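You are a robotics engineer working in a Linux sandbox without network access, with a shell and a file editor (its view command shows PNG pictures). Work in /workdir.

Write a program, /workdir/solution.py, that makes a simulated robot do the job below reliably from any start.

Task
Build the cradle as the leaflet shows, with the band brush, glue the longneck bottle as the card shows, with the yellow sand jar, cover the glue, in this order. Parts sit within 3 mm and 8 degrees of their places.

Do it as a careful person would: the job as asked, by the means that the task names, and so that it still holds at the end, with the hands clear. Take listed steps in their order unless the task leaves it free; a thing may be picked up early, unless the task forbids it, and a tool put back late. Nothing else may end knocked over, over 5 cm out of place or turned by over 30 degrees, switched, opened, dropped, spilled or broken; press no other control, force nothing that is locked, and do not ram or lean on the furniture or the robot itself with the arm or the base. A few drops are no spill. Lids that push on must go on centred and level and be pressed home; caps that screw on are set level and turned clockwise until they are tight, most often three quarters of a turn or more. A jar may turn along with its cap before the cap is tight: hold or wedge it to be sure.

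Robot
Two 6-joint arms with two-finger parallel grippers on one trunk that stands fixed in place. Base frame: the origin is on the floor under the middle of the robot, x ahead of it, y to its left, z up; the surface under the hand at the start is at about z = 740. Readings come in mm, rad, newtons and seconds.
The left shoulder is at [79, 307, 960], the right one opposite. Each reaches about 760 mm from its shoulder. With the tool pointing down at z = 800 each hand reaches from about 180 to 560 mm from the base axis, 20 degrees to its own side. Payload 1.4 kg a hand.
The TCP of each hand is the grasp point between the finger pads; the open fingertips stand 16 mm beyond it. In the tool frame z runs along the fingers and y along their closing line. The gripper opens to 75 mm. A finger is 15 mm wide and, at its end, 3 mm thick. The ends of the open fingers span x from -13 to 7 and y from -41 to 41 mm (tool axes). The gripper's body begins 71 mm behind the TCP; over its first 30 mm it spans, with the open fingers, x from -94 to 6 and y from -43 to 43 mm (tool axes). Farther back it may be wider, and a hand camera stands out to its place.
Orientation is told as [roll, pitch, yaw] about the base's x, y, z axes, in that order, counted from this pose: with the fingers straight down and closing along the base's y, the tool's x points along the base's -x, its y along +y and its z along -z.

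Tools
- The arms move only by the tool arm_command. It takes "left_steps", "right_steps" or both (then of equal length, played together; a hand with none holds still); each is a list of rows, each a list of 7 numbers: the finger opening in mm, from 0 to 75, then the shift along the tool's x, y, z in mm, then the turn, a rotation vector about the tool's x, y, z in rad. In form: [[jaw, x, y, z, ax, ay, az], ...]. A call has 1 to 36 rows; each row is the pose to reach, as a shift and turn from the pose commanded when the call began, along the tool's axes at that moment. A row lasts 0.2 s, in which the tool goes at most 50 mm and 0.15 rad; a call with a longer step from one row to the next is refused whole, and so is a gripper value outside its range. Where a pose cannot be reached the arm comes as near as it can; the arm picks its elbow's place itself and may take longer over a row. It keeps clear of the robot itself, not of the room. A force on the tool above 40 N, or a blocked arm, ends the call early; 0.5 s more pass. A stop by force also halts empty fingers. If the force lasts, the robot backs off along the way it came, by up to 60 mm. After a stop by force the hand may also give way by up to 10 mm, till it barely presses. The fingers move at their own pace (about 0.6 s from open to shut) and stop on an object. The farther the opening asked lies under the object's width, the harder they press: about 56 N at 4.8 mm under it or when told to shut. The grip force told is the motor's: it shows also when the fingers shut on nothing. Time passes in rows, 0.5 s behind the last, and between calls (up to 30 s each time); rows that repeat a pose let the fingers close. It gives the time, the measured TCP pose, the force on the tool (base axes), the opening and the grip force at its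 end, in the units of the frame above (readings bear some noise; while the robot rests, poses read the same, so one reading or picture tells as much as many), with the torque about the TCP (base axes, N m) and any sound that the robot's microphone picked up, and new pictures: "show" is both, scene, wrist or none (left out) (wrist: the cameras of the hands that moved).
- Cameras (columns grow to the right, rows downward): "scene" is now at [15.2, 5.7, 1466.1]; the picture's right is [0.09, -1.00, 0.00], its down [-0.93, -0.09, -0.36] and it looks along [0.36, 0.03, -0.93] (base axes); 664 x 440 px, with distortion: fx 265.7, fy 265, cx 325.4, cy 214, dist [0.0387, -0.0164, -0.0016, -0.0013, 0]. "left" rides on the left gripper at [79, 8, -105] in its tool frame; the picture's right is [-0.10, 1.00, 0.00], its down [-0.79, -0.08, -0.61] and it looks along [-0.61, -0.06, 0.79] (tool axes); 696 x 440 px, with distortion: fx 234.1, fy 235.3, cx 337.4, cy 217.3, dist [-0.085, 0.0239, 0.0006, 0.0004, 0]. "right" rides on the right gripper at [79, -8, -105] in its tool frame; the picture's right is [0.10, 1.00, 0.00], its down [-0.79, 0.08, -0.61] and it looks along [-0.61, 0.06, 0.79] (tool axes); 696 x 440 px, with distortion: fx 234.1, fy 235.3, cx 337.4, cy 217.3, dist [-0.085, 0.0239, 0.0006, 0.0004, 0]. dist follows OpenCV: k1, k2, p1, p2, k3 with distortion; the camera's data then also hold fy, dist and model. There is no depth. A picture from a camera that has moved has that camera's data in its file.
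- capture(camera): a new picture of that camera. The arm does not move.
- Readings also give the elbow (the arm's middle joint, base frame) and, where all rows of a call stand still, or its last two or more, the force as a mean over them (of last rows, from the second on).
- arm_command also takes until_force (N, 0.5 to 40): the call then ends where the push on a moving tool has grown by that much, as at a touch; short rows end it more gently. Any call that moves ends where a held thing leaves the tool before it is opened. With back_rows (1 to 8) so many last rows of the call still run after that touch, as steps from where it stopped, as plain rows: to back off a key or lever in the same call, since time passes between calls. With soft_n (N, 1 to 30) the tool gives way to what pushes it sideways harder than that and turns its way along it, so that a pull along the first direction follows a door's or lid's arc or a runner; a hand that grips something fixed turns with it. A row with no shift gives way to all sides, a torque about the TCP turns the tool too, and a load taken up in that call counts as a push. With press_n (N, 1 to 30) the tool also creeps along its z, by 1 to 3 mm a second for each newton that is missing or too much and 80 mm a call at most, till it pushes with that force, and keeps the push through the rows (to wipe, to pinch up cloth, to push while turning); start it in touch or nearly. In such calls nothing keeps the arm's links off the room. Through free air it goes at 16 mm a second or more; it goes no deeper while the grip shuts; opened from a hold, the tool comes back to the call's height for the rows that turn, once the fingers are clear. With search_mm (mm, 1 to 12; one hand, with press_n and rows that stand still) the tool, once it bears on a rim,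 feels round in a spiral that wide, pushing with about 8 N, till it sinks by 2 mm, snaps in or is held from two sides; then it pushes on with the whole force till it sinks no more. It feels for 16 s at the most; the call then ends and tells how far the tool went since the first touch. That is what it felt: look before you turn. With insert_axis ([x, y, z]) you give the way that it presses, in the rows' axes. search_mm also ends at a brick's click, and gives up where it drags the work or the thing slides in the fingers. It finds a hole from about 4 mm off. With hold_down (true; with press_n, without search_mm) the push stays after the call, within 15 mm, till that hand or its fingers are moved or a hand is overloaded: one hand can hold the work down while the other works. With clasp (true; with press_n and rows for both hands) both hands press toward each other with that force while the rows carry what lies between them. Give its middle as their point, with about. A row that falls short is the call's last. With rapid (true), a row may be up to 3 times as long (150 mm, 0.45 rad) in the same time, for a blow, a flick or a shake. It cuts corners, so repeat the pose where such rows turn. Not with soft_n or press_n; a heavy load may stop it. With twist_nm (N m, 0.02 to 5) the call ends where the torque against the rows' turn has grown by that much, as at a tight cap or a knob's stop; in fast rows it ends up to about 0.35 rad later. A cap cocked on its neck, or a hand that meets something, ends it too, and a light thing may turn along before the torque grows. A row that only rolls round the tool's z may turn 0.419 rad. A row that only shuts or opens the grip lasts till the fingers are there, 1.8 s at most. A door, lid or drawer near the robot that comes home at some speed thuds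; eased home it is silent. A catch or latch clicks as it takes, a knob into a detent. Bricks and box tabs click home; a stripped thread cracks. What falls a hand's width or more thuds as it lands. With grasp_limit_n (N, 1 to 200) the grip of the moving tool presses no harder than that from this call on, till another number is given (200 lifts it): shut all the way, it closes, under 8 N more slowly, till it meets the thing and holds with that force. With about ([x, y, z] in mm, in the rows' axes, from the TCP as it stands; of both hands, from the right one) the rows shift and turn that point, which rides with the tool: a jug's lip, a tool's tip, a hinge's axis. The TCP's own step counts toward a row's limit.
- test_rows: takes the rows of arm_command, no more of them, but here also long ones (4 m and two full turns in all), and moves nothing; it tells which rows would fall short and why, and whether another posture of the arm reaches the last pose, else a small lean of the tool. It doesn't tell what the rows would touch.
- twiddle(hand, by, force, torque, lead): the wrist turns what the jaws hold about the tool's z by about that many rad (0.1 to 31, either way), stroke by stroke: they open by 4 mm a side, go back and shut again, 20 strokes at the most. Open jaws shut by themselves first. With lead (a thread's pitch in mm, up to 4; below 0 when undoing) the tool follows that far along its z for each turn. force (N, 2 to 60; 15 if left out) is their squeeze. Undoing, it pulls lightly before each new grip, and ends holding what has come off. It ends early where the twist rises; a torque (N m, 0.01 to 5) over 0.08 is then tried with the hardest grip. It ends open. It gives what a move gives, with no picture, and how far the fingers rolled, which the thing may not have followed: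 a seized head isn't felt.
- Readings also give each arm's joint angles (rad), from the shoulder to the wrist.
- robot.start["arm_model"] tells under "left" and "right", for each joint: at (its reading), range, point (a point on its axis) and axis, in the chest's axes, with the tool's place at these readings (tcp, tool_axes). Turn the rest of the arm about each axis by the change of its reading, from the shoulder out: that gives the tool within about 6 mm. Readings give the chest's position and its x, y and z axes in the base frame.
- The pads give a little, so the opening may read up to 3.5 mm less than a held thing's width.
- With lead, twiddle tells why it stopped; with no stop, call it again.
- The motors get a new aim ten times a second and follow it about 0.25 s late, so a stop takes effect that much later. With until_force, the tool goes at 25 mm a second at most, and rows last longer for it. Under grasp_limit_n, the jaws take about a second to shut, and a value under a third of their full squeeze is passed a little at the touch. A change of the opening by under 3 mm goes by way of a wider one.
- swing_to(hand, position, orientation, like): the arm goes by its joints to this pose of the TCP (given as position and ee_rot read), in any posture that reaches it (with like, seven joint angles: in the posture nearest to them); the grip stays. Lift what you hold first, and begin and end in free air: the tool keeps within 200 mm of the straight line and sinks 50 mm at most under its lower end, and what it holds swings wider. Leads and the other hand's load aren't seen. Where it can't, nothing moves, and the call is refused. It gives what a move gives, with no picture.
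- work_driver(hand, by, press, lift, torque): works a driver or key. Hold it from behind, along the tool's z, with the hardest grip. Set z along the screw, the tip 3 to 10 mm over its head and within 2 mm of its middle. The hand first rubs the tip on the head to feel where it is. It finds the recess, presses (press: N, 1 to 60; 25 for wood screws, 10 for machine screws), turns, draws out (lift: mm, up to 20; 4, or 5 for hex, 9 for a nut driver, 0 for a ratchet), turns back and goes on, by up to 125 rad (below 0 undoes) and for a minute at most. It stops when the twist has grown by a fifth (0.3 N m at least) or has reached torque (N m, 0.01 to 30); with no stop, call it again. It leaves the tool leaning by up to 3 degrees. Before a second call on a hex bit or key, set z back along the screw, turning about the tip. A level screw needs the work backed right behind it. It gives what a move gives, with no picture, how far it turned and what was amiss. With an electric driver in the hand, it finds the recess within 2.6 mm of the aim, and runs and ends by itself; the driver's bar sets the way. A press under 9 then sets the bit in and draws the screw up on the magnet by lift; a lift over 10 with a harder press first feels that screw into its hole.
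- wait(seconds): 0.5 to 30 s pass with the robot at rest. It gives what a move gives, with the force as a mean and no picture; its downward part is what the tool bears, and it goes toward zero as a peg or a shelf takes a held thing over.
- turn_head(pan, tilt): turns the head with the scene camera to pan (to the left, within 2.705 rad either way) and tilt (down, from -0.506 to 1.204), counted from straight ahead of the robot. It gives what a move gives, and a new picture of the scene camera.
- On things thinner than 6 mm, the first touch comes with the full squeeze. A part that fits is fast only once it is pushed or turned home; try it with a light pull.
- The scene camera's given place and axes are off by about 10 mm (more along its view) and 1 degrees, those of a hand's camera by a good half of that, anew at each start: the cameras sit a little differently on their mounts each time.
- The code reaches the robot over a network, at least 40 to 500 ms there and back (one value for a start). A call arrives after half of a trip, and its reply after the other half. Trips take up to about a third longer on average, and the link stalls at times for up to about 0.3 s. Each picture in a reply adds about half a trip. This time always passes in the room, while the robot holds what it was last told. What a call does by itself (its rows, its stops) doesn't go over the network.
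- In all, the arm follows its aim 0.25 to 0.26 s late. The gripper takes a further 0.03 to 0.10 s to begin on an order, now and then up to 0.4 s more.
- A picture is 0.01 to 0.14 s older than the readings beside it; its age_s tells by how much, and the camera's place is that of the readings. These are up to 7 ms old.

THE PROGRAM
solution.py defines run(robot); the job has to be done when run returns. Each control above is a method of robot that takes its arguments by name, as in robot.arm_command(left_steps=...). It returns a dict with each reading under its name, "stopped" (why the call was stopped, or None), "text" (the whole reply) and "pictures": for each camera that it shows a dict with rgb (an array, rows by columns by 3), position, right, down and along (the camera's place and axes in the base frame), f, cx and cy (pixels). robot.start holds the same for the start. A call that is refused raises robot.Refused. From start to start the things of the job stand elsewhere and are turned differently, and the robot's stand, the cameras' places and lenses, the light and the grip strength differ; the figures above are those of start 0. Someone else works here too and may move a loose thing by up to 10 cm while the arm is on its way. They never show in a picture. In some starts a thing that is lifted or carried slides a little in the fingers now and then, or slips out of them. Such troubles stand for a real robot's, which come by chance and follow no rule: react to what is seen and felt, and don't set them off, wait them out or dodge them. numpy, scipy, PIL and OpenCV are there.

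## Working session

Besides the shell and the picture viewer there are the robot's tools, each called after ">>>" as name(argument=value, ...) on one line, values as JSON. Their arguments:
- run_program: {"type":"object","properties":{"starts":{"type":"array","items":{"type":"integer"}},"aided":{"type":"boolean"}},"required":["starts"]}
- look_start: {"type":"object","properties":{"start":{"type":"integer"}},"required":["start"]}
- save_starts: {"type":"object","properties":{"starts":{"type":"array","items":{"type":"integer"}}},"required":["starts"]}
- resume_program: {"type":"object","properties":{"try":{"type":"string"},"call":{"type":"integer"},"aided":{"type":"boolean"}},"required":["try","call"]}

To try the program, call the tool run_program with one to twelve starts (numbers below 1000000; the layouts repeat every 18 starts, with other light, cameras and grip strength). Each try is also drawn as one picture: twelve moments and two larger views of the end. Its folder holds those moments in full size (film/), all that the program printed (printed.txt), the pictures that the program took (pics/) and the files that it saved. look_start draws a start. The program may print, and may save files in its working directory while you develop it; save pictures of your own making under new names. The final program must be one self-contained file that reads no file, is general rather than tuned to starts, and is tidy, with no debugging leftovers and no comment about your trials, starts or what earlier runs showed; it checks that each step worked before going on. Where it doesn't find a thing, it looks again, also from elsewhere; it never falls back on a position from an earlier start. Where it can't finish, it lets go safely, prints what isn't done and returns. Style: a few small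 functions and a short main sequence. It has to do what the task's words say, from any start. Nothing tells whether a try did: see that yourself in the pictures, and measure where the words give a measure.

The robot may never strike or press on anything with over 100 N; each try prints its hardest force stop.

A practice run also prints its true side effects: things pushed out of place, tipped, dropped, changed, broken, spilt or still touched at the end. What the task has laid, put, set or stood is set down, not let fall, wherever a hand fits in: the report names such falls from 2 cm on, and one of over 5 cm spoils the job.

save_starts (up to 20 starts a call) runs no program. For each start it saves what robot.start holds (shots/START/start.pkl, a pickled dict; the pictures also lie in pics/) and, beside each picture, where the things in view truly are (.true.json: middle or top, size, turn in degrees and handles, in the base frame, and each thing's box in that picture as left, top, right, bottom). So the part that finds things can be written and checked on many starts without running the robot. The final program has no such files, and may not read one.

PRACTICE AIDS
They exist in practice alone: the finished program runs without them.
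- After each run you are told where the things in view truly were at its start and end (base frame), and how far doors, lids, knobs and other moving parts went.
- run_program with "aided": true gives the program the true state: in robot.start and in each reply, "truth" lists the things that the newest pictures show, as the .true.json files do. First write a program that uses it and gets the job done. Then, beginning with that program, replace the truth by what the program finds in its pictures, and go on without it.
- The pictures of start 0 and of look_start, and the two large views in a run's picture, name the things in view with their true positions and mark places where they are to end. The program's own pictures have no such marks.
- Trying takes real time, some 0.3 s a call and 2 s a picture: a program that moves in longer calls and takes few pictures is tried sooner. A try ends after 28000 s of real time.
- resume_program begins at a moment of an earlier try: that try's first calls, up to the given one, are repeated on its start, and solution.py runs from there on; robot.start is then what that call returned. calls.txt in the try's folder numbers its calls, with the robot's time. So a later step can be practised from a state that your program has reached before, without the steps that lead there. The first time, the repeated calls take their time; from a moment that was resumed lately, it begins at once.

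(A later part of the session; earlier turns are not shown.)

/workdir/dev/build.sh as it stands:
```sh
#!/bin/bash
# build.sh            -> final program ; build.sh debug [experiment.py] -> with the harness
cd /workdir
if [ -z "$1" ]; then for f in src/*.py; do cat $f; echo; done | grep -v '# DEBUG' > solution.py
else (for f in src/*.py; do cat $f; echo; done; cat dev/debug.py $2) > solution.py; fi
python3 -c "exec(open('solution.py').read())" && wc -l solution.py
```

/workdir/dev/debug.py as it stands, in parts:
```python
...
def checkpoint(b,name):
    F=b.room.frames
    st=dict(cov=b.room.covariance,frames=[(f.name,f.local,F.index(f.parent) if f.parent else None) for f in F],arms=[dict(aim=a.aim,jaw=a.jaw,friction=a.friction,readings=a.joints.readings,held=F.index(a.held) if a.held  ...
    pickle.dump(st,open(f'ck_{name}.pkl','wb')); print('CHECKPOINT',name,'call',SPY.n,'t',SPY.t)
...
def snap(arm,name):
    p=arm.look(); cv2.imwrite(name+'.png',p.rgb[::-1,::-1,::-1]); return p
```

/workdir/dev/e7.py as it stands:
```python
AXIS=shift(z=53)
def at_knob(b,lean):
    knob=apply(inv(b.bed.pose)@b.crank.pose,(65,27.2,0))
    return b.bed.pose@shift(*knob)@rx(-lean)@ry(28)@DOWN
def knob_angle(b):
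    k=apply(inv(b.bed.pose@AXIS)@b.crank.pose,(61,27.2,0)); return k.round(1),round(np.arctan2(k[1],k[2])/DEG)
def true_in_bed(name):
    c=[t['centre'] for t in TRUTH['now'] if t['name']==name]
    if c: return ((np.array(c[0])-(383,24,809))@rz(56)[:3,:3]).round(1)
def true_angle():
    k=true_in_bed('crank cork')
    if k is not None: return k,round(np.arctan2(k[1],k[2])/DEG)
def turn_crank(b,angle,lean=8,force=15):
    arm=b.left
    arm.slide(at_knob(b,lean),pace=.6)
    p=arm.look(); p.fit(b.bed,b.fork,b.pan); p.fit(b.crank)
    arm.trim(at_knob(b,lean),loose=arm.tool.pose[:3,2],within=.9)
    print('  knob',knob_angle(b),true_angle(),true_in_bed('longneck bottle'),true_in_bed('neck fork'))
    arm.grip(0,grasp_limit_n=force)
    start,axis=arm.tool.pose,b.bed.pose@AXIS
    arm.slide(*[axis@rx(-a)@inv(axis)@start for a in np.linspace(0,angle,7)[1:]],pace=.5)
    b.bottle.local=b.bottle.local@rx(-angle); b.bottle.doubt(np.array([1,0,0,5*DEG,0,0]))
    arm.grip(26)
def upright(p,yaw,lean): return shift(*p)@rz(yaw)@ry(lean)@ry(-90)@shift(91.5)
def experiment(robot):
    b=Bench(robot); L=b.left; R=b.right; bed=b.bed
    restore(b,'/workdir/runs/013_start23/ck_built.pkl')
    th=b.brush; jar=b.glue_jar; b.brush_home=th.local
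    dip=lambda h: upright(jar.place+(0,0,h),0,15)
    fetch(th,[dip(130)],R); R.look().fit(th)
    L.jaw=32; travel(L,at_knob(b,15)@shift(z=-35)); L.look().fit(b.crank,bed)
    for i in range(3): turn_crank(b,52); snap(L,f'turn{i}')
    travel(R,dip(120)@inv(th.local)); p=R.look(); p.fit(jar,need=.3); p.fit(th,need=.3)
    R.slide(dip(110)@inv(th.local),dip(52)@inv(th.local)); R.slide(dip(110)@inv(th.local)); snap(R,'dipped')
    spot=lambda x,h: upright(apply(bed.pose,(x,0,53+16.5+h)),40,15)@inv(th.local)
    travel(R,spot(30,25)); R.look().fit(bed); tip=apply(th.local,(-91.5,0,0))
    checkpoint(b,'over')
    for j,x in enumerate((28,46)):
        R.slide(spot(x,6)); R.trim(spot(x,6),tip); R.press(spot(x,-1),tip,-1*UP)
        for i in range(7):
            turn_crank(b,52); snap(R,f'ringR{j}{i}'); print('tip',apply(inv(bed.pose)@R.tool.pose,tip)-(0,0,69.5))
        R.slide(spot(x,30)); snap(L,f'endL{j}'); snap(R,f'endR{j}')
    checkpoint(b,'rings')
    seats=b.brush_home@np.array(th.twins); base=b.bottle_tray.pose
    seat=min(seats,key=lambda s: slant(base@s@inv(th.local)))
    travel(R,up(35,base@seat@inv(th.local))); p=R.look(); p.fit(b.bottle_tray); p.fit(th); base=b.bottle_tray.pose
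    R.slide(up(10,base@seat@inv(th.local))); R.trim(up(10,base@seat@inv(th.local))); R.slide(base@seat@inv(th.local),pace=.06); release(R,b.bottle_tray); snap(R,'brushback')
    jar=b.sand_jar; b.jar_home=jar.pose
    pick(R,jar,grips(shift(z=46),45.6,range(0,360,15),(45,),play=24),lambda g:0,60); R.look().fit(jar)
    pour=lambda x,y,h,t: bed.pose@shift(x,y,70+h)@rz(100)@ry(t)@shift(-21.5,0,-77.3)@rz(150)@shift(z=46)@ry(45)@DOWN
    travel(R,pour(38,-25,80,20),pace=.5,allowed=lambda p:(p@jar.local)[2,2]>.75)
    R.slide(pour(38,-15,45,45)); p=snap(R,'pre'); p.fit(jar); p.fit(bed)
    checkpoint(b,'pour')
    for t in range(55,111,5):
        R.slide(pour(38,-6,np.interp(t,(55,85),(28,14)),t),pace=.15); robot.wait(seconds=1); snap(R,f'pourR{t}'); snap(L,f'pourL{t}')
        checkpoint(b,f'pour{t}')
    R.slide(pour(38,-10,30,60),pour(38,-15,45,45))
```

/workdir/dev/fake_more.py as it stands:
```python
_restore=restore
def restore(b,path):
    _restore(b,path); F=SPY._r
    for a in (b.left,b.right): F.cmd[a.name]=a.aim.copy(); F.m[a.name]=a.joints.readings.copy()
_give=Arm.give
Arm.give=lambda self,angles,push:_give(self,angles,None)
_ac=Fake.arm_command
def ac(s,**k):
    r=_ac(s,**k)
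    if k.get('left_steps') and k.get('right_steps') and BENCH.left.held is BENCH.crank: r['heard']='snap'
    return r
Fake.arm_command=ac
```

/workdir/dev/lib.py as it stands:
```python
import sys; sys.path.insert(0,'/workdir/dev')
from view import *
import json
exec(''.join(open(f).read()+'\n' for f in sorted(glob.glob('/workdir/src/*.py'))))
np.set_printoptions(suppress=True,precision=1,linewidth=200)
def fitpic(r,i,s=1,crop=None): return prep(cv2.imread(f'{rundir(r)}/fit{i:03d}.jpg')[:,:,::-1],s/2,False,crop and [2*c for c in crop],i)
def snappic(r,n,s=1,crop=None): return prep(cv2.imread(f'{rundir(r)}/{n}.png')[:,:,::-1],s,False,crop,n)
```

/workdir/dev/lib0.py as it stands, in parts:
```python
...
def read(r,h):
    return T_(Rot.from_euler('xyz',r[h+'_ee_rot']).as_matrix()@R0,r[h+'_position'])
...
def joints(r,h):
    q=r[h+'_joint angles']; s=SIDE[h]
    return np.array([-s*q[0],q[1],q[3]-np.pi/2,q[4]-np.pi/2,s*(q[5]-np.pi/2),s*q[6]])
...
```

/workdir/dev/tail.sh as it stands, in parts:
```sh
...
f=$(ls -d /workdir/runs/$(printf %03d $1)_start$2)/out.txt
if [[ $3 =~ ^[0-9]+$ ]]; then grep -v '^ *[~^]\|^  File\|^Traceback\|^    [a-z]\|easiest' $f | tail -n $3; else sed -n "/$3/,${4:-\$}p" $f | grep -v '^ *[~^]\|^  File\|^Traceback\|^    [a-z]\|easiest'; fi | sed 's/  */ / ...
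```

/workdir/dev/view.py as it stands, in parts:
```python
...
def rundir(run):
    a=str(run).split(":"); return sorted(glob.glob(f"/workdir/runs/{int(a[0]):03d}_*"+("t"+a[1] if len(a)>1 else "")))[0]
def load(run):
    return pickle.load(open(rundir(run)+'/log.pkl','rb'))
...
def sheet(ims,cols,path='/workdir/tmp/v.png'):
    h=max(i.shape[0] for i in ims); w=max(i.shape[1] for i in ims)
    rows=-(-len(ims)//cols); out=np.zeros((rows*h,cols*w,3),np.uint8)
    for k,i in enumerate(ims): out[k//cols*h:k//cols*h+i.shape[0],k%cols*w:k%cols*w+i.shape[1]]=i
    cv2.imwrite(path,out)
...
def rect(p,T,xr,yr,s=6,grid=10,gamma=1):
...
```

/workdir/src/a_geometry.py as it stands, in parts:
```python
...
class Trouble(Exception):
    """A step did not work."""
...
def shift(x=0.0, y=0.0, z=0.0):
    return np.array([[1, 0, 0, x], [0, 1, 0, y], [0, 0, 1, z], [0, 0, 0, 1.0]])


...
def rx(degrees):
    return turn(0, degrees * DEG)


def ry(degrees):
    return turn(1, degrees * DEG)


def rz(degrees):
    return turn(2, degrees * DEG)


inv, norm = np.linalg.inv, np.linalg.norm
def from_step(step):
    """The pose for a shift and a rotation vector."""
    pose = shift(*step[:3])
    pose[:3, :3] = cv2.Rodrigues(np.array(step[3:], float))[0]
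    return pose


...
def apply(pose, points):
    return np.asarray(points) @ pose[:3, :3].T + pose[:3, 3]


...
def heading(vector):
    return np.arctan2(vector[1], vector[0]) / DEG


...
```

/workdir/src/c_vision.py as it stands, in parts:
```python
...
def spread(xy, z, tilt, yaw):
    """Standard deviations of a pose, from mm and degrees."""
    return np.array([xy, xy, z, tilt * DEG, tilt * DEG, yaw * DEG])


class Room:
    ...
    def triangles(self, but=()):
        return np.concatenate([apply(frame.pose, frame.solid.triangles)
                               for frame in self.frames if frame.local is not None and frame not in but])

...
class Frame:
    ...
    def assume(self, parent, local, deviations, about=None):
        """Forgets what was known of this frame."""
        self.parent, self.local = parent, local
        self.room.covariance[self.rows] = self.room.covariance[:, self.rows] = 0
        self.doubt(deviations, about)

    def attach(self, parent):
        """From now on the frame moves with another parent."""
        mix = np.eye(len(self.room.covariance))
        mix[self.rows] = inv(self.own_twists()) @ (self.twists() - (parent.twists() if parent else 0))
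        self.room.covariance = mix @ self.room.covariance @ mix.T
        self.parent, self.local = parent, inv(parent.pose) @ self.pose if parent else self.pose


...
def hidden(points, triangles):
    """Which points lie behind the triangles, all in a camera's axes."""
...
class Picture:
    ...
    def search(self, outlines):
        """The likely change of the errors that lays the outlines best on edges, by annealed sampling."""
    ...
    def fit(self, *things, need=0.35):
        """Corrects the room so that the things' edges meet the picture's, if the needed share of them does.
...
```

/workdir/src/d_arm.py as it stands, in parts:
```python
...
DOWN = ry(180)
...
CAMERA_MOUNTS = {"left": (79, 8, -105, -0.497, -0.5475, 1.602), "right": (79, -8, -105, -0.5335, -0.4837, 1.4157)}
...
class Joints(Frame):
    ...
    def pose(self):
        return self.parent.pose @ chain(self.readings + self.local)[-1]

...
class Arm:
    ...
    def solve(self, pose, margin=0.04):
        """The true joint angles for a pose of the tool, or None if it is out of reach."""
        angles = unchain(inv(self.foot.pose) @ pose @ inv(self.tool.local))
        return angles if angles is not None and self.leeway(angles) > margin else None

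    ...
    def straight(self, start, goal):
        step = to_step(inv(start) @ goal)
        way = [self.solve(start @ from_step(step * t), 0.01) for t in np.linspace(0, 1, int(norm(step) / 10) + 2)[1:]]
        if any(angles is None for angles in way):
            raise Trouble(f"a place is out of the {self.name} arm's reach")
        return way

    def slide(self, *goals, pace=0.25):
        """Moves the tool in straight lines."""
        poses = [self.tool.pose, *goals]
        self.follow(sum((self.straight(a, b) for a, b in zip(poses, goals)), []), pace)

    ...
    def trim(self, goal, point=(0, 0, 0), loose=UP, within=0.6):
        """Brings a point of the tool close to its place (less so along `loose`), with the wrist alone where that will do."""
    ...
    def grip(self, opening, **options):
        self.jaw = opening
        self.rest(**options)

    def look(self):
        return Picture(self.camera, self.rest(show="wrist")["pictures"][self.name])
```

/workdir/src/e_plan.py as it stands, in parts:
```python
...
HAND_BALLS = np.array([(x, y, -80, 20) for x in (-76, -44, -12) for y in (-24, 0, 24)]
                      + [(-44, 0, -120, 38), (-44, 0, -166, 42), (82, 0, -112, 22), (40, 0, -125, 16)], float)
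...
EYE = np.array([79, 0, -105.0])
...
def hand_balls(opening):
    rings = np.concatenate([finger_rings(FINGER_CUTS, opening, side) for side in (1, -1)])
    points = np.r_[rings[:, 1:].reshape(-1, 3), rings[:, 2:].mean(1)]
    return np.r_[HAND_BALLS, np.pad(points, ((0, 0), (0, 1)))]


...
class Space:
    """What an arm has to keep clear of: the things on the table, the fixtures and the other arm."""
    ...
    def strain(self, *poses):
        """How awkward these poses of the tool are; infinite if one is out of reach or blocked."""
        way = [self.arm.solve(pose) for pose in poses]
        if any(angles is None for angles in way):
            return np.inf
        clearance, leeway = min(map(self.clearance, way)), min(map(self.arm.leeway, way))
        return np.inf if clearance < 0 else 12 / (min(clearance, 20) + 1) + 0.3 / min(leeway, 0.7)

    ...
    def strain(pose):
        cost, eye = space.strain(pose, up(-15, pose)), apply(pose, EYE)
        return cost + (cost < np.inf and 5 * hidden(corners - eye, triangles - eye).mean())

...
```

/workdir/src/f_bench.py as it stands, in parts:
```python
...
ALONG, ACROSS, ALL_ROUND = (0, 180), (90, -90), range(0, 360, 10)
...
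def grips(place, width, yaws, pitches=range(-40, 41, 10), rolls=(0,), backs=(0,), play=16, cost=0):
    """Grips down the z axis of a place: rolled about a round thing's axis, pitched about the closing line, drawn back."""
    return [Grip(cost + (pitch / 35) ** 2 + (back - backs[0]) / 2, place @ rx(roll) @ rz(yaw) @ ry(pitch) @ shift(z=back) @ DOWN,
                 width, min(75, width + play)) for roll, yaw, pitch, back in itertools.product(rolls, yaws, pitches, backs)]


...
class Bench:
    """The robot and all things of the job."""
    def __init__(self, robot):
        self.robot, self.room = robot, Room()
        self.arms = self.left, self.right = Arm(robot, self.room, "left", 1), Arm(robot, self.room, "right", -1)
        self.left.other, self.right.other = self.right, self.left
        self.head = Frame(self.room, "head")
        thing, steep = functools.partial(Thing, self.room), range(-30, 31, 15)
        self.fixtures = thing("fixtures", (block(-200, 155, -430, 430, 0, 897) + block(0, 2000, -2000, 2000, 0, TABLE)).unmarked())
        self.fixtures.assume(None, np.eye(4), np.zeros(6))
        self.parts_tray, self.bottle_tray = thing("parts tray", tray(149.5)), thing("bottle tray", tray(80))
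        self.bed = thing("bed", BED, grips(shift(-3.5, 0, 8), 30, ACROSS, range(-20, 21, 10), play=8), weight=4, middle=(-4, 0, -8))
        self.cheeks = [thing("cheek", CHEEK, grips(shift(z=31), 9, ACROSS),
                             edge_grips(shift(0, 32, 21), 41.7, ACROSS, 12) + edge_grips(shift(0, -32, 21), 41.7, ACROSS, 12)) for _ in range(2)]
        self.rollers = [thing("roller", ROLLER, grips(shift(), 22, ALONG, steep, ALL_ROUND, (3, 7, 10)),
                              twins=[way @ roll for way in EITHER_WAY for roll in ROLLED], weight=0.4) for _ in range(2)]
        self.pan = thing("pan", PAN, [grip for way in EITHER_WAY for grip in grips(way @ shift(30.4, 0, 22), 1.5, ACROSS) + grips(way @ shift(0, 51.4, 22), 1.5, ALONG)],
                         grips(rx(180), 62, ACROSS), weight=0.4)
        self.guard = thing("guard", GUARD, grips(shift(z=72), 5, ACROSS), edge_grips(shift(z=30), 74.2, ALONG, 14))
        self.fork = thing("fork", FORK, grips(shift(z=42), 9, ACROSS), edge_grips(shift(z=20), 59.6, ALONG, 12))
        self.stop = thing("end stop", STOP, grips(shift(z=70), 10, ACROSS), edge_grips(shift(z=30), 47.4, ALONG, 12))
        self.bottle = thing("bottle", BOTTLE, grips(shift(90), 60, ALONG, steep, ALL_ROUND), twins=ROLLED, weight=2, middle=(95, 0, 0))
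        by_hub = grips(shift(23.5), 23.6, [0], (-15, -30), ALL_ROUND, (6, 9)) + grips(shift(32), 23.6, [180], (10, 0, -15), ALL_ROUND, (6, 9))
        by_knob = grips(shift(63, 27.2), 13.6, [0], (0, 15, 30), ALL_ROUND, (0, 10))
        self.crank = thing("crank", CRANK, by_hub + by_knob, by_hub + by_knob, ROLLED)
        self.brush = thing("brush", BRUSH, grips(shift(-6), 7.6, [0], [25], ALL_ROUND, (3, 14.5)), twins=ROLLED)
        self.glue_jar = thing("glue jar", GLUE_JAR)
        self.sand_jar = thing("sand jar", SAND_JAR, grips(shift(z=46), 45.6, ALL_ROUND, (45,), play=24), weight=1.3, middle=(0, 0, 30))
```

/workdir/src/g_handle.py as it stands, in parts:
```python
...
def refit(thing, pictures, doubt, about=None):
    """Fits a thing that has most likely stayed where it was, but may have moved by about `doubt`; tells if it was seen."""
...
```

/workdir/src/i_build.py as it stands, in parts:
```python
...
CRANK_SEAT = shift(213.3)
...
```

```bash
cd /workdir && python3 -c "
exec(open('dev/lib.py').read())
np.set_printoptions(precision=3)
L=load(15)
for n in (22,29,33,48,49,50,51,52):
    r=L[n]; print(n,len(r['aims']),'wanted',r['wanted'],'short',(r['wanted']-r['motors'])*1000,'aim-m',(r['aims'][-1]-r['motors'])*1000)
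print(L[48]['text'][:600]); print(L[48]['aims'])
" | sed 's/  */ /g'
```

```text
22 13 wanted [-0.076 0.915 -0.216 -0.507 -0.494 1.012] short [-6.473 -3.48 8.362 0.942 6.524 7.247] aim-m [-12.473 18.593 -7.7 13.031 18.052 -9.152]
29 13 wanted [-0.08 0.977 -0.242 -0.545 -0.495 1.017] short [-6.585 0.133 2.839 0.397 6.012 5.195] aim-m [-12.585 22.625 -12.223 12.374 18.54 -10.204]
33 16 wanted [ 0.023 0.899 0.422 -1.928 -0.963 1.061] short [ -0.74 4.096 5.009 -18.164 0.333 0.06 ] aim-m [ 3.622 22.682 22.319 -32.735 -18.694 16.442]
48 13 wanted [-0.098 1.069 -0.382 -0.507 -0.498 1.037] short [-13.617 -11.429 9.287 30.878 -22.837 7.181] aim-m [-19.617 13.121 -5.207 43.239 -9.609 -7.219]
49 1 wanted [-0.098 1.069 -0.382 -0.507 -0.498 1.037] short [-13.617 -11.429 9.287 25.878 -22.837 7.181] aim-m [-19.617 13.121 -5.207 38.239 -9.609 -7.219]
50 3 wanted [-0.079 1.079 -0.389 -0.493 -0.546 1.018] short [ -6.3 -1.3 3.3 19.538 -45.029 9.44 ] aim-m [ -6.3 -1.3 3.3 32.9 -63.99 -3.96]
51 2 wanted [-0.078 1.079 -0.391 -0.49 -0.547 1.016] short [ -5.7 -1.3 3.3 12.861 -44.63 4.723] aim-m [ -5.7 -1.3 3.3 27.222 -64.591 21.117]
52 2 wanted [-0.077 1.079 -0.393 -0.487 -0.548 1.014] short [ -4.7 -1.3 1.3 13.824 -45.186 3.342] aim-m [ -4.7 -1.3 1.3 29.186 -66.147 20.68 ]
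time_s: 801.6
left_position: [475.9, 154.8, 776.2]
left_ee_rot: [-0.117, 0.485, 0.953]
left_wrist_force: [-3.5, 1.0, -0.3]
left_wrist_torque: [-0.03, 0.0, 0.02]
left_gripper_width: 26.2
left_finger_force: 0.1
left_joint angles: [0.084, 1.08, 0.0, 1.18, 1.033, 1.096, 1.03]
left_elbow: [311.9, 279.1, 1084.0]
right_position: [419.6, 54.8, 906.6]
right_ee_rot: [0.082, -0.85, 0.632]
right_wrist_force: [-0.2, -1.0, 4.6]
right_wrist_torque: [-0.17, 0.11, 0.02]
right_gripper_width: 6.6
right_finger_force: 55.1
right_joint angles: [0.78, 0.403, 0.0, 1.836, 0.049, 1.6, 0.098]
right_elbow: [148.0, -213.0
[[ 0.004 0.926 0.367 -1.763 -0.904 1.042]
 [-0.006 0.942 0.298 -1.641 -0.864 1.042]
 [-0.016 0.957 0.228 -1.519 -0.824 1.038]
 [-0.026 0.972 0.159 -1.397 -0.783 1.038]
 [-0.035 0.988 0.089 -1.274 -0.743 1.034]
 [-0.045 1.003 0.02 -1.152 -0.702 1.034]
 [-0.055 1.018 -0.05 -1.03 -0.662 1.03 ]
 [-0.065 1.033 -0.119 -0.908 -0.621 1.03 ]
 [-0.074 1.048 -0.189 -0.785 -0.581 1.026]
 [-0.084 1.063 -0.258 -0.664 -0.54 1.026]
 [-0.094 1.078 -0.327 -0.567 -0.508 1.023]
 [-0.1 1.088 -0.373 -0.511 -0.49 1.023]
 [-0.104 1.093 -0.396 -0.495 -0.484 1.023]]
```

```bash
cd /workdir && python3 - <<'EOF'
p='src/d_arm.py'; s=open(p).read()
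s=s.replace('''        way = [self.solve(start @ from_step(step * t), 0.01) for t in np.linspace(0, 1, int(norm(step) / 10) + 2)[1:]]
''','''        shares = np.linspace(0, 1, int(norm(step[:3]) / 10 + norm(step[3:]) / 0.08) + 2)[1:]
        way = [self.solve(start @ from_step(step * share), 0.01) for share in shares]
''')
open(p,'w').write(s)
EOF
python3 -c "
exec(open('dev/lib.py').read())
c=(200,200,500,440); d=(250,150,450,310)
sheet([snappic(15,f'pourL{t}',1.1,c) for t in (80,90,100,110)]+[snappic(15,f'pourR{t}',1.65,d) for t in (80,90,95,100)]+[snappic(15,f'pourR{t}',1.65,d) for t in (105,110)]+[snappic(15,'brushback',.47),snappic(15,'pre',1.65,d)],4)
"; tail -5 runs/015_start23/printed.txt | cut -c1-300
```

```text
(no output)
```

View /workdir/tmp/v.png

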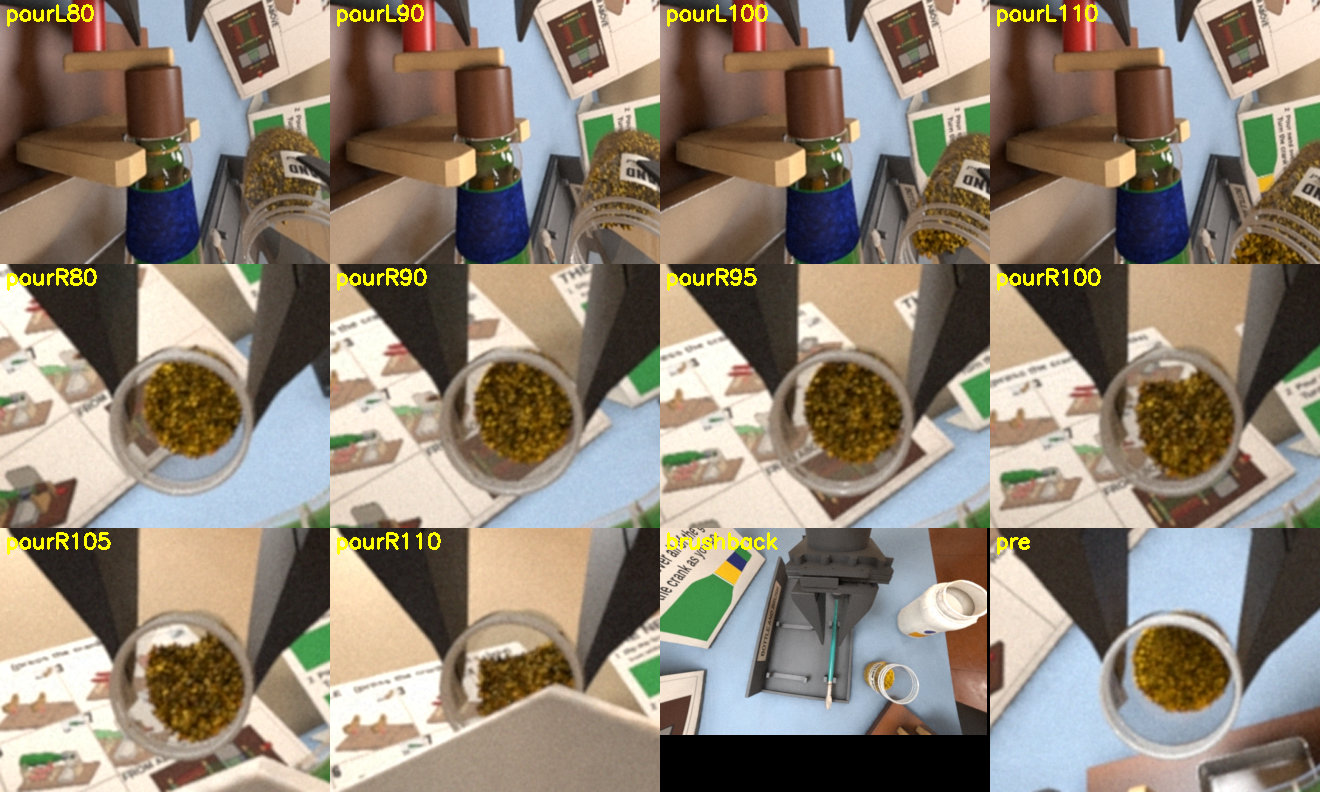

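```bash
cd /workdir && python3 -c "
exec(open('dev/lib.py').read())
L=load(15)
for r in L[171:197]:
    T={t['name']:t for t in r.get('truth') or []}
    f=lambda n: (T[n]['centre'],T[n]['yaw']) if n in T else None
    if 'hand' in r: print(r['n'],r['hand'][0],r['caller'][-3:-1],f('band brush'),f('bottle and brush tray'),f('yellow sand jar'),r['tool'][:3,3],r['tool'][:3,2]*10,r['right_gripper_width'])
" | sed 's/  */ /g; s/\.0\b//g'
```

```text
171 r ['snap', 'look'] ([425, 76, 944], -140) ([514, -255, 761], -89) ([387, -175, 779], 75) [424.7 73.4 940.3] [ 5.9 5. -6.4] 6.6
172 r ['experiment', 'travel'] ([471, -212, 803], 90) ([514, -255, 761], -89) ([387, -175, 779], 75) [ 471.2 -210.5 805.4] [-0. 4.2 -9.1] 6.6
173 r ['experiment', 'look'] ([471, -212, 803], 90) ([514, -255, 761], -89) ([387, -175, 779], 75) [ 471.2 -210.2 805.6] [-0. 4.2 -9.1] 6.6
174 r ['experiment', 'slide'] ([468, -212, 778], 90) ([514, -255, 761], -89) ([387, -175, 779], 75) [ 470.2 -210.5 779.7] [ 0. 4.2 -9.1] 6.6
175 r ['experiment', 'trim'] ([467, -212, 777], 90) ([514, -255, 761], -89) ([387, -175, 779], 75) [ 470.4 -210.5 779.7] [ 0. 4.2 -9.1] 6.6
176 r ['experiment', 'trim'] ([468, -213, 776], 90) ([514, -255, 761], -89) ([387, -175, 779], 75) [ 470.3 -211. 779.3] [ 0. 4.1 -9.1] 6.6
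177 r ['experiment', 'slide'] ([470, -212, 770], 90) ([514, -255, 761], -89) ([387, -175, 779], 75) [ 472. -209.8 771.8] [ 0. 4.2 -9.1] 6.6
178 r ['release', 'let_go'] ([470, -212, 770], 90) ([514, -255, 761], -89) ([387, -175, 779], 75) [ 471.9 -209.8 771.8] [ 0. 4.2 -9.1] 6.6
179 r ['experiment', 'release'] ([468, -212, 765], 91) ([514, -255, 761], -89) ([387, -175, 779], 75) [ 471.9 -209.8 771.8] [ 0. 4.2 -9.1] 19.6
180 r ['let_go', 'slide'] ([468, -212, 765], 91) ([514, -255, 761], -89) ([387, -175, 779], 75) [ 472. -226.8 812.9] [ 0. 4.2 -9.1] 19.6
181 r ['snap', 'look'] ([468, -212, 765], 91) ([514, -255, 761], -89) ([387, -175, 779], 75) [ 471.3 -226.7 813. ] [-0. 4.2 -9.1] 19.6
182 r ['grasp', 'travel'] ([468, -212, 765], 91) ([514, -255, 761], -89) ([387, -175, 779], 75) [ 397.7 -210.7 860. ] [-1.9 6.8 -7.1] 74.5
183 r ['grasp', 'look'] ([468, -212, 765], 91) ([514, -255, 761], -89) ([387, -175, 779], 75) [ 396.9 -210.3 860.3] [-1.9 6.8 -7.1] 74.5
184 r ['grasp', 'travel'] ([468, -212, 765], 91) ([514, -255, 761], -89) ([387, -175, 779], 75) [ 395.1 -207.9 818. ] [-1.8 6.8 -7.1] 69.6
185 r ['grasp', 'look'] ([468, -212, 765], 91) ([514, -255, 761], -89) ([387, -175, 779], 75) [ 395. -207.9 817.3] [-1.8 6.8 -7.1] 69.6
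186 r ['grasp', 'slide'] ([470, -214, 785], 89) ([514, -255, 761], -89) ([387, -175, 779], 75) [ 393.5 -184.3 791.7] [-1.6 6.9 -7.1] 69.5
187 r ['grasp', 'look'] ([470, -214, 785], 89) ([514, -255, 761], -89) ([387, -175, 779], 75) [ 393.5 -184.1 791.5] [-1.6 6.9 -7.1] 69.5
188 r ['trim', 'slide'] ([471, -213, 785], 89) ([514, -254, 761], -89) ([387, -175, 779], 75) [ 393.8 -183.9 791.2] [-1.6 6.9 -7.1] 69.5
189 r ['trim', 'slide'] ([471, -213, 785], 89) ([514, -254, 761], -89) ([387, -175, 779], 75) [ 394.3 -184. 790.8] [-1.6 6.9 -7.1] 69.5
190 r ['trim', 'slide'] ([471, -213, 785], 89) ([514, -254, 761], -89) ([387, -175, 779], 75) [ 394.2 -184. 790.4] [-1.6 6.9 -7.1] 69.5
191 r ['grasp', 'grip'] ([469, -212, 786], 87) ([513, -254, 761], -90) ([397, -171, 779], 76) [ 398. -181.1 790. ] [-1.4 6.9 -7.1] 43.4
192 r ['pick', 'slide'] ([477, -217, 762], 76) ([513, -253, 761], -90) ([398, -171, 840], 76) [ 399.1 -181.2 851.9] [-1.4 6.9 -7.1] 43.2
193 r ['experiment', 'look'] ([477, -217, 762], 76) ([513, -253, 761], -90) ([398, -171, 841], 76) [ 399.3 -181.3 852.5] [-1.4 6.9 -7.1] 43.2
194 r ['experiment', 'travel'] ([477, -217, 762], 76) ([513, -253, 761], -90) ([453, 35, 870], 97) [455.1 29.7 883.8] [-1.7 4.6 -8.7] 43.4
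195 r ['experiment', 'slide'] ([477, -217, 762], 76) ([513, -253, 761], -90) ([458, 34, 852], 89) [455. 30.7 865.1] [ 2.1 3. -9.3] 43.2
196 r ['snap', 'look'] ([477, -217, 762], 76) ([513, -253, 761], -90) ([459, 34, 852], 89) [455.9 31.3 865.4] [ 2.1 3. -9.3] 43.2
```

```bash
cd /workdir && grep 'sand jar' runs/015_start23/out.txt | grep fit | cut -c1-120; ls runs/015_start23/film; python3 -c "
exec(open('dev/lib.py').read())
import re
n=[int(re.search('fit(\d+)',l).group(1)) for l in open('runs/015_start23/out.txt') if '[187' in l][0]
sheet([fitpic(15,n-1),fitpic(15,n)],2)
"
```

```text
  fit46 [183 t=1060] sand jar 1 0.78  moved [-0.5  2.2  0.5 -0.   0.   0. ] truth [-0.1  2.  -0. ]
  fit47 [183 t=1060] sand jar 1 0.78  moved [-0.1 -0.1  0.2 -0.   0.   0. ] truth [-0.2  2.1 -0. ]
  fit48 [185 t=1063] sand jar 1 0.73  moved [-1.1 -0.9  0.   0.  -0.  -0.1] truth [-0.4  2.8 -0. ]
  fit49 [187 t=1067] sand jar 1 0.83  moved [-0.5 -0.2  0.2 -0.   0.1 -0.1] truth [-0.4  3.  -0. ]
  fit50 [193 t=1076] sand jar 1 0.78  moved [ 4.  -4.8  0.6  3.   1.  -2.1] truth [ 2.4  4.6 -1.1]
  fit51 [196 t=1085] sand jar 1 0.47  moved [-0.   0.1 -0.1  0.1  0.  -0.1] truth [-0.2  2.3 -1.6]
00_704s.png
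01_744s.png
02_783s.png
03_825s.png
04_869s.png
05_916s.png
06_916s.png
07_967s.png
08_1021s.png
09_1075s.png
10_1133s.png
11_1168s.png<string>:4: SyntaxWarning: invalid escape sequence '\d'
```

View /workdir/tmp/v.png

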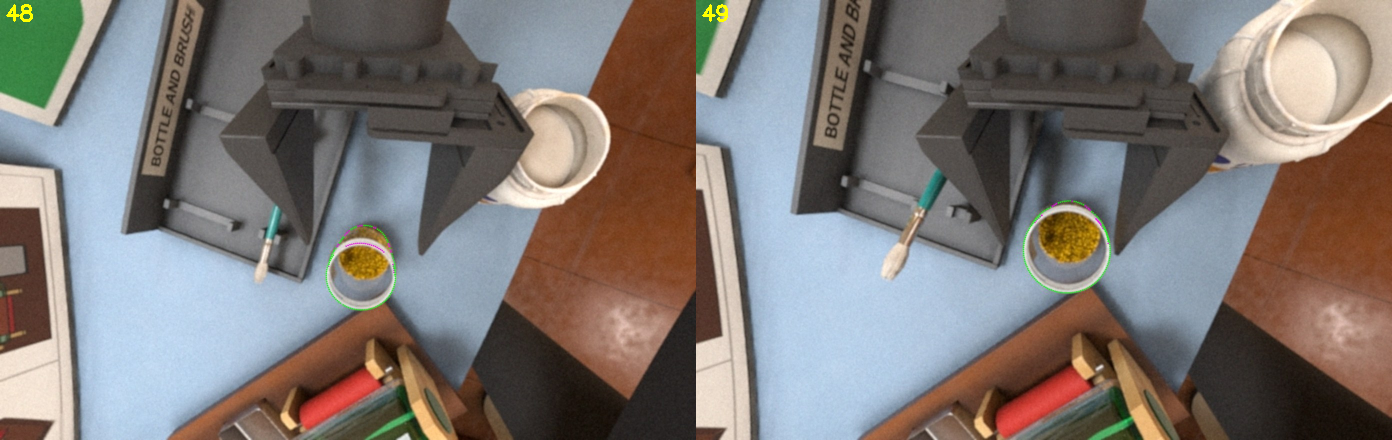

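```bash
cd /workdir && ls runs/013_start23/pics | head -8; python3 - <<'EOF'
exec(open('dev/lib.py').read())
L=load('13:23'); last={}
for r in L:
    if 'hand' in r:
        last[r['hand']]=r['tool']
        if r['args'].get('show') and len(last)==2:
            o='left' if r['hand']=='right' else 'right'
            cam=r['tool']@from_step(CAMERA_MOUNTS[r['hand']]); T=inv(cam)@last[o]; c=apply(T,(-60,0,-70)); e=inv(T)[:3,3]
            if c[2]>0 and abs(c[0]/c[2])<1.1 and abs(c[1]/c[2])<.75 and norm(c)<300: print(r['n'],r['hand'],(c[:2]/c[2]*10).round(),e.round(),r[o+'_gripper_width'],end=' | ')
EOF
```

```text
000_left.json
000_left.png
000_right.json
000_right.png
000_scene.json
000_scene.png
004_left.json
004_left.png
32 right [-2. -2.] [ -46. -275. -120.] 8.2 | 35 right [-1. -2.] [ -67. -276. -135.] 8.2 | 45 right [-1. -1.] [ -62. -276. -109.] 21.1 | 60 right [-2. -2.] [ -43. -276. -115.] 8.2 | 63 right [-2. -2.] [ -52. -277. -130.] 8.2 | 71 right [-2. -1.] [ -48. -277. -106.] 21.1 | 87 right [ 2. -2.] [-198.  220.  -92.] 20.8 | 90 right [ 2. -2.] [-198.  223. -105.] 20.8 | 98 right [ 2. -1.] [-199.  225.  -80.] 33.8 | 114 right [-0. -3.] [-336.   32. -146.] 20.8 | 117 right [ 0. -3.] [-338.   31. -162.] 20.8 | 126 right [-0. -2.] [-340.   30. -135.] 33.8 | 143 right [ 3. -1.] [-198.  252. -118.] 2.4 | 146 right [ 3. -2.] [-201.  245. -140.] 2.4 | 158 right [ 3. -1.] [-188.  246. -115.] 15.4 | 174 right [-1. -1.] [ -61. -277.  -92.] 10.9 | 177 right [-0. -1.] [ -93. -279.  -85.] 10.9 | 185 right [-1. -0.] [ -74. -280.  -76.] 24.0 | 202 right [-2. -1.] [  46. -268. -132.] 8.4 | 205 right [-1. -2.] [  22. -271. -159.] 8.4 | 214 right [-1. -1.] [  38. -272. -126.] 21.4 | 260 left [ 1. -2.] [ -87.  283. -112.] 59.4 | 263 left [ 1. -3.] [ -94.  284. -143.] 59.4 | 272 left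 [ 1. -2.] [-104.  282. -115.] 72.5 | 289 left [-4. -3.] [ 13. 202. -43.] 22.6 | 291 left [-6. -2.] [ 31. 177. -16.] 22.6 | 293 left [-7. -0.] [ 36. 132.  -7.] 22.6 | 
```

```bash
cd /workdir && ls runs/013_start23/pics | grep png | tr '\n' ' ' | cut -c1-400; cat >> dev/lib.py <<'EOF'
def rawpic(r,n,cam):
    d=json.load(open(f'{rundir(r)}/pics/{n:03d}_{cam}.json')); d['rgb']=cv2.imread(f'{rundir(r)}/pics/{n:03d}_{cam}.png')[:,:,::-1]; return d
EOF
python3 - <<'EOF'
exec(open('dev/lib.py').read())
print(json.load(open('runs/013_start23/pics/004_left.json')))
L=load('13:23'); last={}; ims=[]
for r in L:
    if 'hand' in r:
        last[r['hand']]=r['tool']
        if r['n'] in (185,272,126):
            o='left' if r['hand']=='right' else 'right'
            cam=r['tool']@from_step(CAMERA_MOUNTS[r['hand']]); T=inv(cam)@last[o]
            p=rawpic('13:23',r['n'],r['hand']); p.setdefault('f',p.get('fx'))
            ims.append(rect(p,T@rx(90) if r['n']!=126 else T@shift(-60)@rz(90)@rx(90),(-140,120) if r['n']!=126 else (-130,130),(-230,30),1.8,20,.5))
sheet(ims,3)
EOF
```

```text
000_left.png 000_right.png 000_scene.png 004_left.png 005_right.png 006_scene.png 008_left.png 011_left.png 013_left.png 023_left.png 028_left.png 030_left.png 033_left.png 039_left.png 040_right.png 043_left.png 044_right.png 057_right.png 059_left.png 065_left.png 067_left.png 070_left.png 076_left.png 077_right.png 080_left.png 081_right.png 091_right.png 092_left.png 098_left.png 100_left.png 
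{'position': [153.4, 395.1, 1078.9], 'right': [0.0975, 0.9952, -0.0076], 'down': [0.7937, -0.0732, 0.6039], 'along': [0.6004, -0.0649, -0.7971], 'f': 234.1, 'cx': 337.4, 'cy': 217.3, 'fy': 235.3, 'dist': [-0.085, 0.0239, 0.0006, 0.0004, 0], 'model': 'radial', 'age_s': 0.076}Traceback (most recent call last):
  File "<stdin>", line 10, in <module>
  File "<string>", line 9, in rawpic
FileNotFoundError: [Errno 2] No such file or directory: '/workdir/runs/013_start23/pics/126_right.json'
```

View /workdir/tmp/v.png

```text
The path /workdir/tmp/v.png does not exist. Please provide a valid path.
```

```bash
cd /workdir && python3 - <<'EOF'
s=open('dev/lib.py').read()
s=s[:s.index('def rawpic')]+'''def rawpic(r,n,cam):
    calls=[x['n'] for x in load(r) if x['args'].get('show') or x['call'] in('turn_head','capture')]
    nums=sorted({int(os.path.basename(f).split('_')[0]) for f in glob.glob(rundir(r)+'/pics/*.png')})
    n=nums[len(nums)-len(calls)+calls.index(n)]
    d=json.load(open(f'{rundir(r)}/pics/{n:03d}_{cam}.json')); d['rgb']=cv2.imread(f'{rundir(r)}/pics/{n:03d}_{cam}.png')[:,:,::-1]; return d
'''
open('dev/lib.py','w').write(s)
exec(s)
L=load('13:23'); last={}; ims=[]
for r in L:
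    if 'hand' in r:
        last[r['hand']]=r['tool']
        if r['n'] in (185,272,126):
            o='left' if r['hand']=='right' else 'right'
            cam=r['tool']@from_step(CAMERA_MOUNTS[r['hand']]); T=inv(cam)@last[o]
            p=rawpic('13:23',r['n'],r['hand'])
            ims.append(rect(p,T@rx(90) if r['n']!=126 else T@shift(-60)@rz(90)@rx(90),(-140,120) if r['n']!=126 else (-130,130),(-230,30),1.8,20,.5))
sheet(ims,3)
EOF
```

```text
(no output)
```

View /workdir/tmp/v.png

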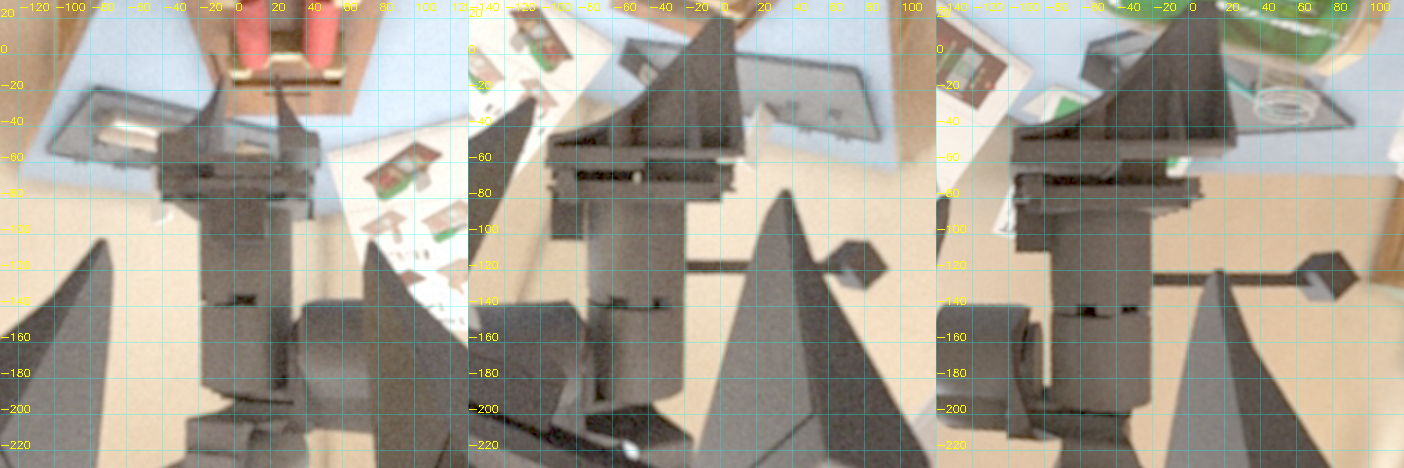

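```bash
cd /workdir && python3 - <<'EOF'
p='src/e_plan.py'; s=open(p).read()
s=s.replace('''    return np.r_[HAND_BALLS, np.pad(points, ((0, 0), (0, 1)))]
''','''    heels = [(x, side * (opening / 2 + 17), -55, 8) for x in (-90, -68, -46, -24) for side in (1, -1)]
    return np.r_[HAND_BALLS, heels, np.pad(points, ((0, 0), (0, 1)))]
''')
open(p,'w').write(s)
EOF
cat > dev/s1.py <<'EOF'
def experiment(robot):
    b=Bench(robot); L=b.left; R=b.right; bed=b.bed
    restore(b,'/workdir/runs/013_start23/ck_built.pkl')
    jar=b.sand_jar
    for X,Y,yaw in ((383,24,56),(360,0,70),(383,0,85)):
        bed.local=shift(X,Y,756)@rz(yaw)
        kp=lambda a,lean,p: bed.pose@shift(149.7,0,53)@rx(-a)@shift(z=27.2)@rx(a-lean)@ry(p)@DOWN
        sp=Space(L,[b.crank],26)
        for p in (15,25,35,40): print(yaw,'pitch',p,[round(max(sp.strain(kp(a,l,p)) for a in range(0,360,45)),1) for l in range(-40,71,10)])
        r0=L.joints.readings; tri=b.room.triangles(but=(jar,R.tool,L.tool))
        jar.parent,jl=R.tool,jar.local; R.held=jar; out=[]
        for p in (30,40,50):
            jar.local=inv(shift(z=54)@ry(p)@DOWN); sps=[]
            for a,l in ((0,10),(-90,10),(90,55)):
                L.joints.readings=L.solve(kp(a,l,25),-1)-L.joints.local; sps.append(Space(R,[],46))
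            for psi in range(105,260,15):
                for phi in range(-180,180,15):
                    P=[bed.pose@shift(40,0,53+17+h)@rz(phi)@ry(t)@shift(-21.5,0,-77.3)@rz(psi)@inv(jar.local) for t,h in ((70,35),(100,18),(115,18),(130,18))]
                    c=sps[0].strain(*P)
                    if c<np.inf:
                        eye=apply(P[2],EYE); pts=apply(bed.pose,[(x,6,70) for x in (26,40,54)])
                        out.append((round(max(s.strain(*P) for s in sps),1),p,psi,hidden(pts-eye,tri-eye).sum(),round(eye[2]-756),phi))
        out.sort()
        for phi in range(-180,180,15): print('  phi',phi,[tuple(map(float,o[:5])) for o in out if o[-1]==phi][:5])
        jar.parent,jar.local=None,jl; R.held=None; L.joints.readings=r0
EOF
dev/build.sh debug dev/s1.py && time python3 dev/fake.py 5 | sed 's/np.float64//g; s/\.0\b//g; s/, /,/g' | grep -v '\[\]'
```

```text
1315 solution.py
######## layout 5
56 pitch 15 [inf,inf,inf,inf,(1.9),(1.9),(2.3),(2.6),(2.9),(2.8),(2.4),(2.3)]
56 pitch 25 [inf,inf,inf,inf,(4),(2),(2.3),(2.7),(3),(2.9),(2.6),(3.2)]
56 pitch 35 [inf,inf,inf,inf,inf,(2.2),(2.2),(2.6),(3.1),(8.1),inf,inf]
56 pitch 40 [inf,inf,inf,inf,inf,(3.7),(3.8),inf,inf,inf,inf,inf]
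  phi -135 [(2.9,50,210,0,87)]
  phi -120 [(10.9,50,210,0,87)]
  phi 75 [(4.4,50,135,3,82)]
  phi 90 [(1.8,50,150,3,87),(2.4,50,165,3,89),(3.1,50,135,3,82)]
  phi 105 [(1.4,50,150,3,87),(1.5,50,165,3,89),(2.2,40,165,3,68),(4.8,50,135,2,82),(7.2,50,180,3,90)]
  phi 120 [(1.7,50,150,0,87),(2,50,165,0,89),(3.2,40,165,1,68),(inf,40,180,1,68),(inf,50,180,0,90)]
  phi 135 [(2,50,150,0,87),(14.1,40,165,0,68),(inf,40,180,0,68),(inf,50,165,0,89)]
  phi 150 [(inf,50,165,0,89)]
70 pitch 15 [inf,inf,inf,(2),(1.6),(1.9),(2.3),(2.7),(2.9),(2.9),(2.9),inf]
70 pitch 25 [inf,inf,inf,(2.1),(1.6),(1.9),(2.3),(2.7),(3),(2.9),(2.7),(6.5)]
70 pitch 35 [inf,inf,inf,(2.1),(1.5),(1.8),(2.2),(2.6),(3.1),(8),inf,inf]
70 pitch 40 [inf,inf,inf,(3.2),(1.8),(1.9),(3.6),inf,inf,inf,inf,inf]
  phi -135 [(2.7,50,210,0,87)]
  phi -120 [(12.4,50,210,0,87)]
  phi 75 [(2.1,50,150,3,87),(2.9,50,165,3,89)]
  phi 90 [(1.7,50,165,3,89),(1.8,50,150,3,87),(4.6,50,180,3,90),(9.5,40,180,3,68)]
  phi 105 [(1.3,50,165,3,89),(2.6,50,150,3,87),(6.6,50,180,3,90)]
  phi 120 [(2.3,50,165,0,89),(2.8,50,150,0,87),(inf,50,180,0,90)]
  phi 135 [(3,50,150,0,87),(inf,50,165,0,89)]
  phi 150 [(inf,50,165,0,89)]
85 pitch 15 [inf,inf,(2.5),(2.2),(2),(2.3),(2.7),(3.1),(3.2),(3.2),inf,inf]
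85 pitch 25 [inf,inf,(2.4),(2.1),(1.8),(2.2),(2.6),(3),(3.2),(3.2),inf,inf]
85 pitch 35 [inf,(4.2),(2.2),(2),(1.7),(2),(2.3),(2.7),(3.3),(8.2),inf,inf]
85 pitch 40 [inf,inf,(3.8),(2),(1.6),(2),(3.7),inf,inf,inf,inf,inf]
  phi -135 [(4.3,50,210,0,87),(6.1,50,225,0,82)]
  phi 60 [(inf,50,150,3,87),(inf,50,165,2,89)]
  phi 75 [(1.5,50,150,3,87),(1.9,50,165,3,89)]
  phi 90 [(1.3,50,165,3,89),(1.9,50,150,3,87),(3.8,50,180,3,90)]
  phi 105 [(1.5,50,165,3,89),(2.5,50,150,3,87),(6.4,50,180,3,90)]
  phi 120 [(2.5,50,165,0,89),(2.6,50,150,0,87),(inf,50,180,0,90)]
  phi 135 [(2.1,50,150,0,87),(5.3,50,135,0,82),(inf,50,165,0,89)]
  phi 150 [(inf,50,165,0,89)]
END calls 0 t 0 cpu 5
real	0m4.435s
user	0m4.555s
sys	0m0.071s
```

```bash
cd /workdir && python3 - <<'EOF'
p='src/f_bench.py'; s=open(p).read()
s=s.replace('''grips(shift(z=46), 45.6, ALL_ROUND, (45,), play=24)''','''grips(shift(z=60), 45.6, ALL_ROUND, (50,))''')
open(p,'w').write(s)
p='dev/e7.py'; s=open(p).read()
a=s.index('def turn_crank'); b=s.index('def upright')
s=s[:a]+'''def turn_crank(b,angle,lean=8,force=15):
    arm,crank=b.left,b.crank
    arm.slide(at_knob(b,lean),pace=.6)
    p=arm.look(); p.fit(b.bed,b.fork,b.pan)
    if not refit(crank,[p],np.array([3,1,1,.4,.01,.01])): raise Trouble('crank lost')
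    arm.trim(at_knob(b,lean),loose=arm.tool.pose[:3,2],within=.9)
    print('  knob',knob_angle(b),true_angle(),true_in_bed('longneck bottle'),true_in_bed('neck fork'))
    arm.grip(0,grasp_limit_n=force)
    start,axis,x=arm.tool.pose,b.bed.pose@AXIS,crank.local[0,3]
    arm.slide(*[axis@shift((85.5-x)*a/angle)@rx(-a)@inv(axis)@start for a in np.linspace(0,angle,7)[1:]],pace=.5)
    crank.assume(b.bed,shift(85.5,0,53)@rx(heading(crank.local[1:3,1])-angle),np.array([1.5,.4,.4,.08,.005,.005]))
    arm.grip(26)
'''+s[b:]
s=s.replace('ry(28)','ry(25)').replace("grips(shift(z=46),45.6,range(0,360,15),(45,),play=24)","jar.grips").replace("rz(100)@ry(t)@shift(-21.5,0,-77.3)@rz(150)@shift(z=46)@ry(45)","rz(118)@ry(t)@shift(-21.5,0,-77.3)@rz(155)@shift(z=60)@ry(50)")
s=s.replace("    for i in range(3): turn_crank(b,52); snap(L,f'turn{i}')\n","    b.crank.attach(bed); b.bottle.assume(b.crank,inv(CRANK_SEAT),spread(.5,.3,.2,.2))\n    for i in range(1): turn_crank(b,52); snap(L,f'turn{i}')\n")
s=s[:s.index("    for t in range(55,111,5)")]+'''    for t in (70,90,100,103,106,109,112,115):
        R.slide(pour(40,-4,np.interp(t,(55,95),(35,18)),t),pace=.15); snap(R,f'pourR{t}'); robot.wait(seconds=2); snap(R,f'pourW{t}'); snap(L,f'pourL{t}')
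        checkpoint(b,f'pour{t}')
    R.slide(pour(38,-10,30,60),pour(38,-15,45,45)); snap(R,'after')
'''
open(p,'w').write(s)
EOF
dev/build.sh debug dev/e7.py && time python3 dev/fake.py 5 | tail -4 | cut -c1-200
```

```text
1349 solution.py
  File "<string>", line 954, in choose
  File "<string>", line 813, in easiest
Trouble: found no way to grip the sand jar
END calls 135 t 236.4499999999995 cpu 4
real	0m3.797s
user	0m4.131s
sys	0m0.094s
```

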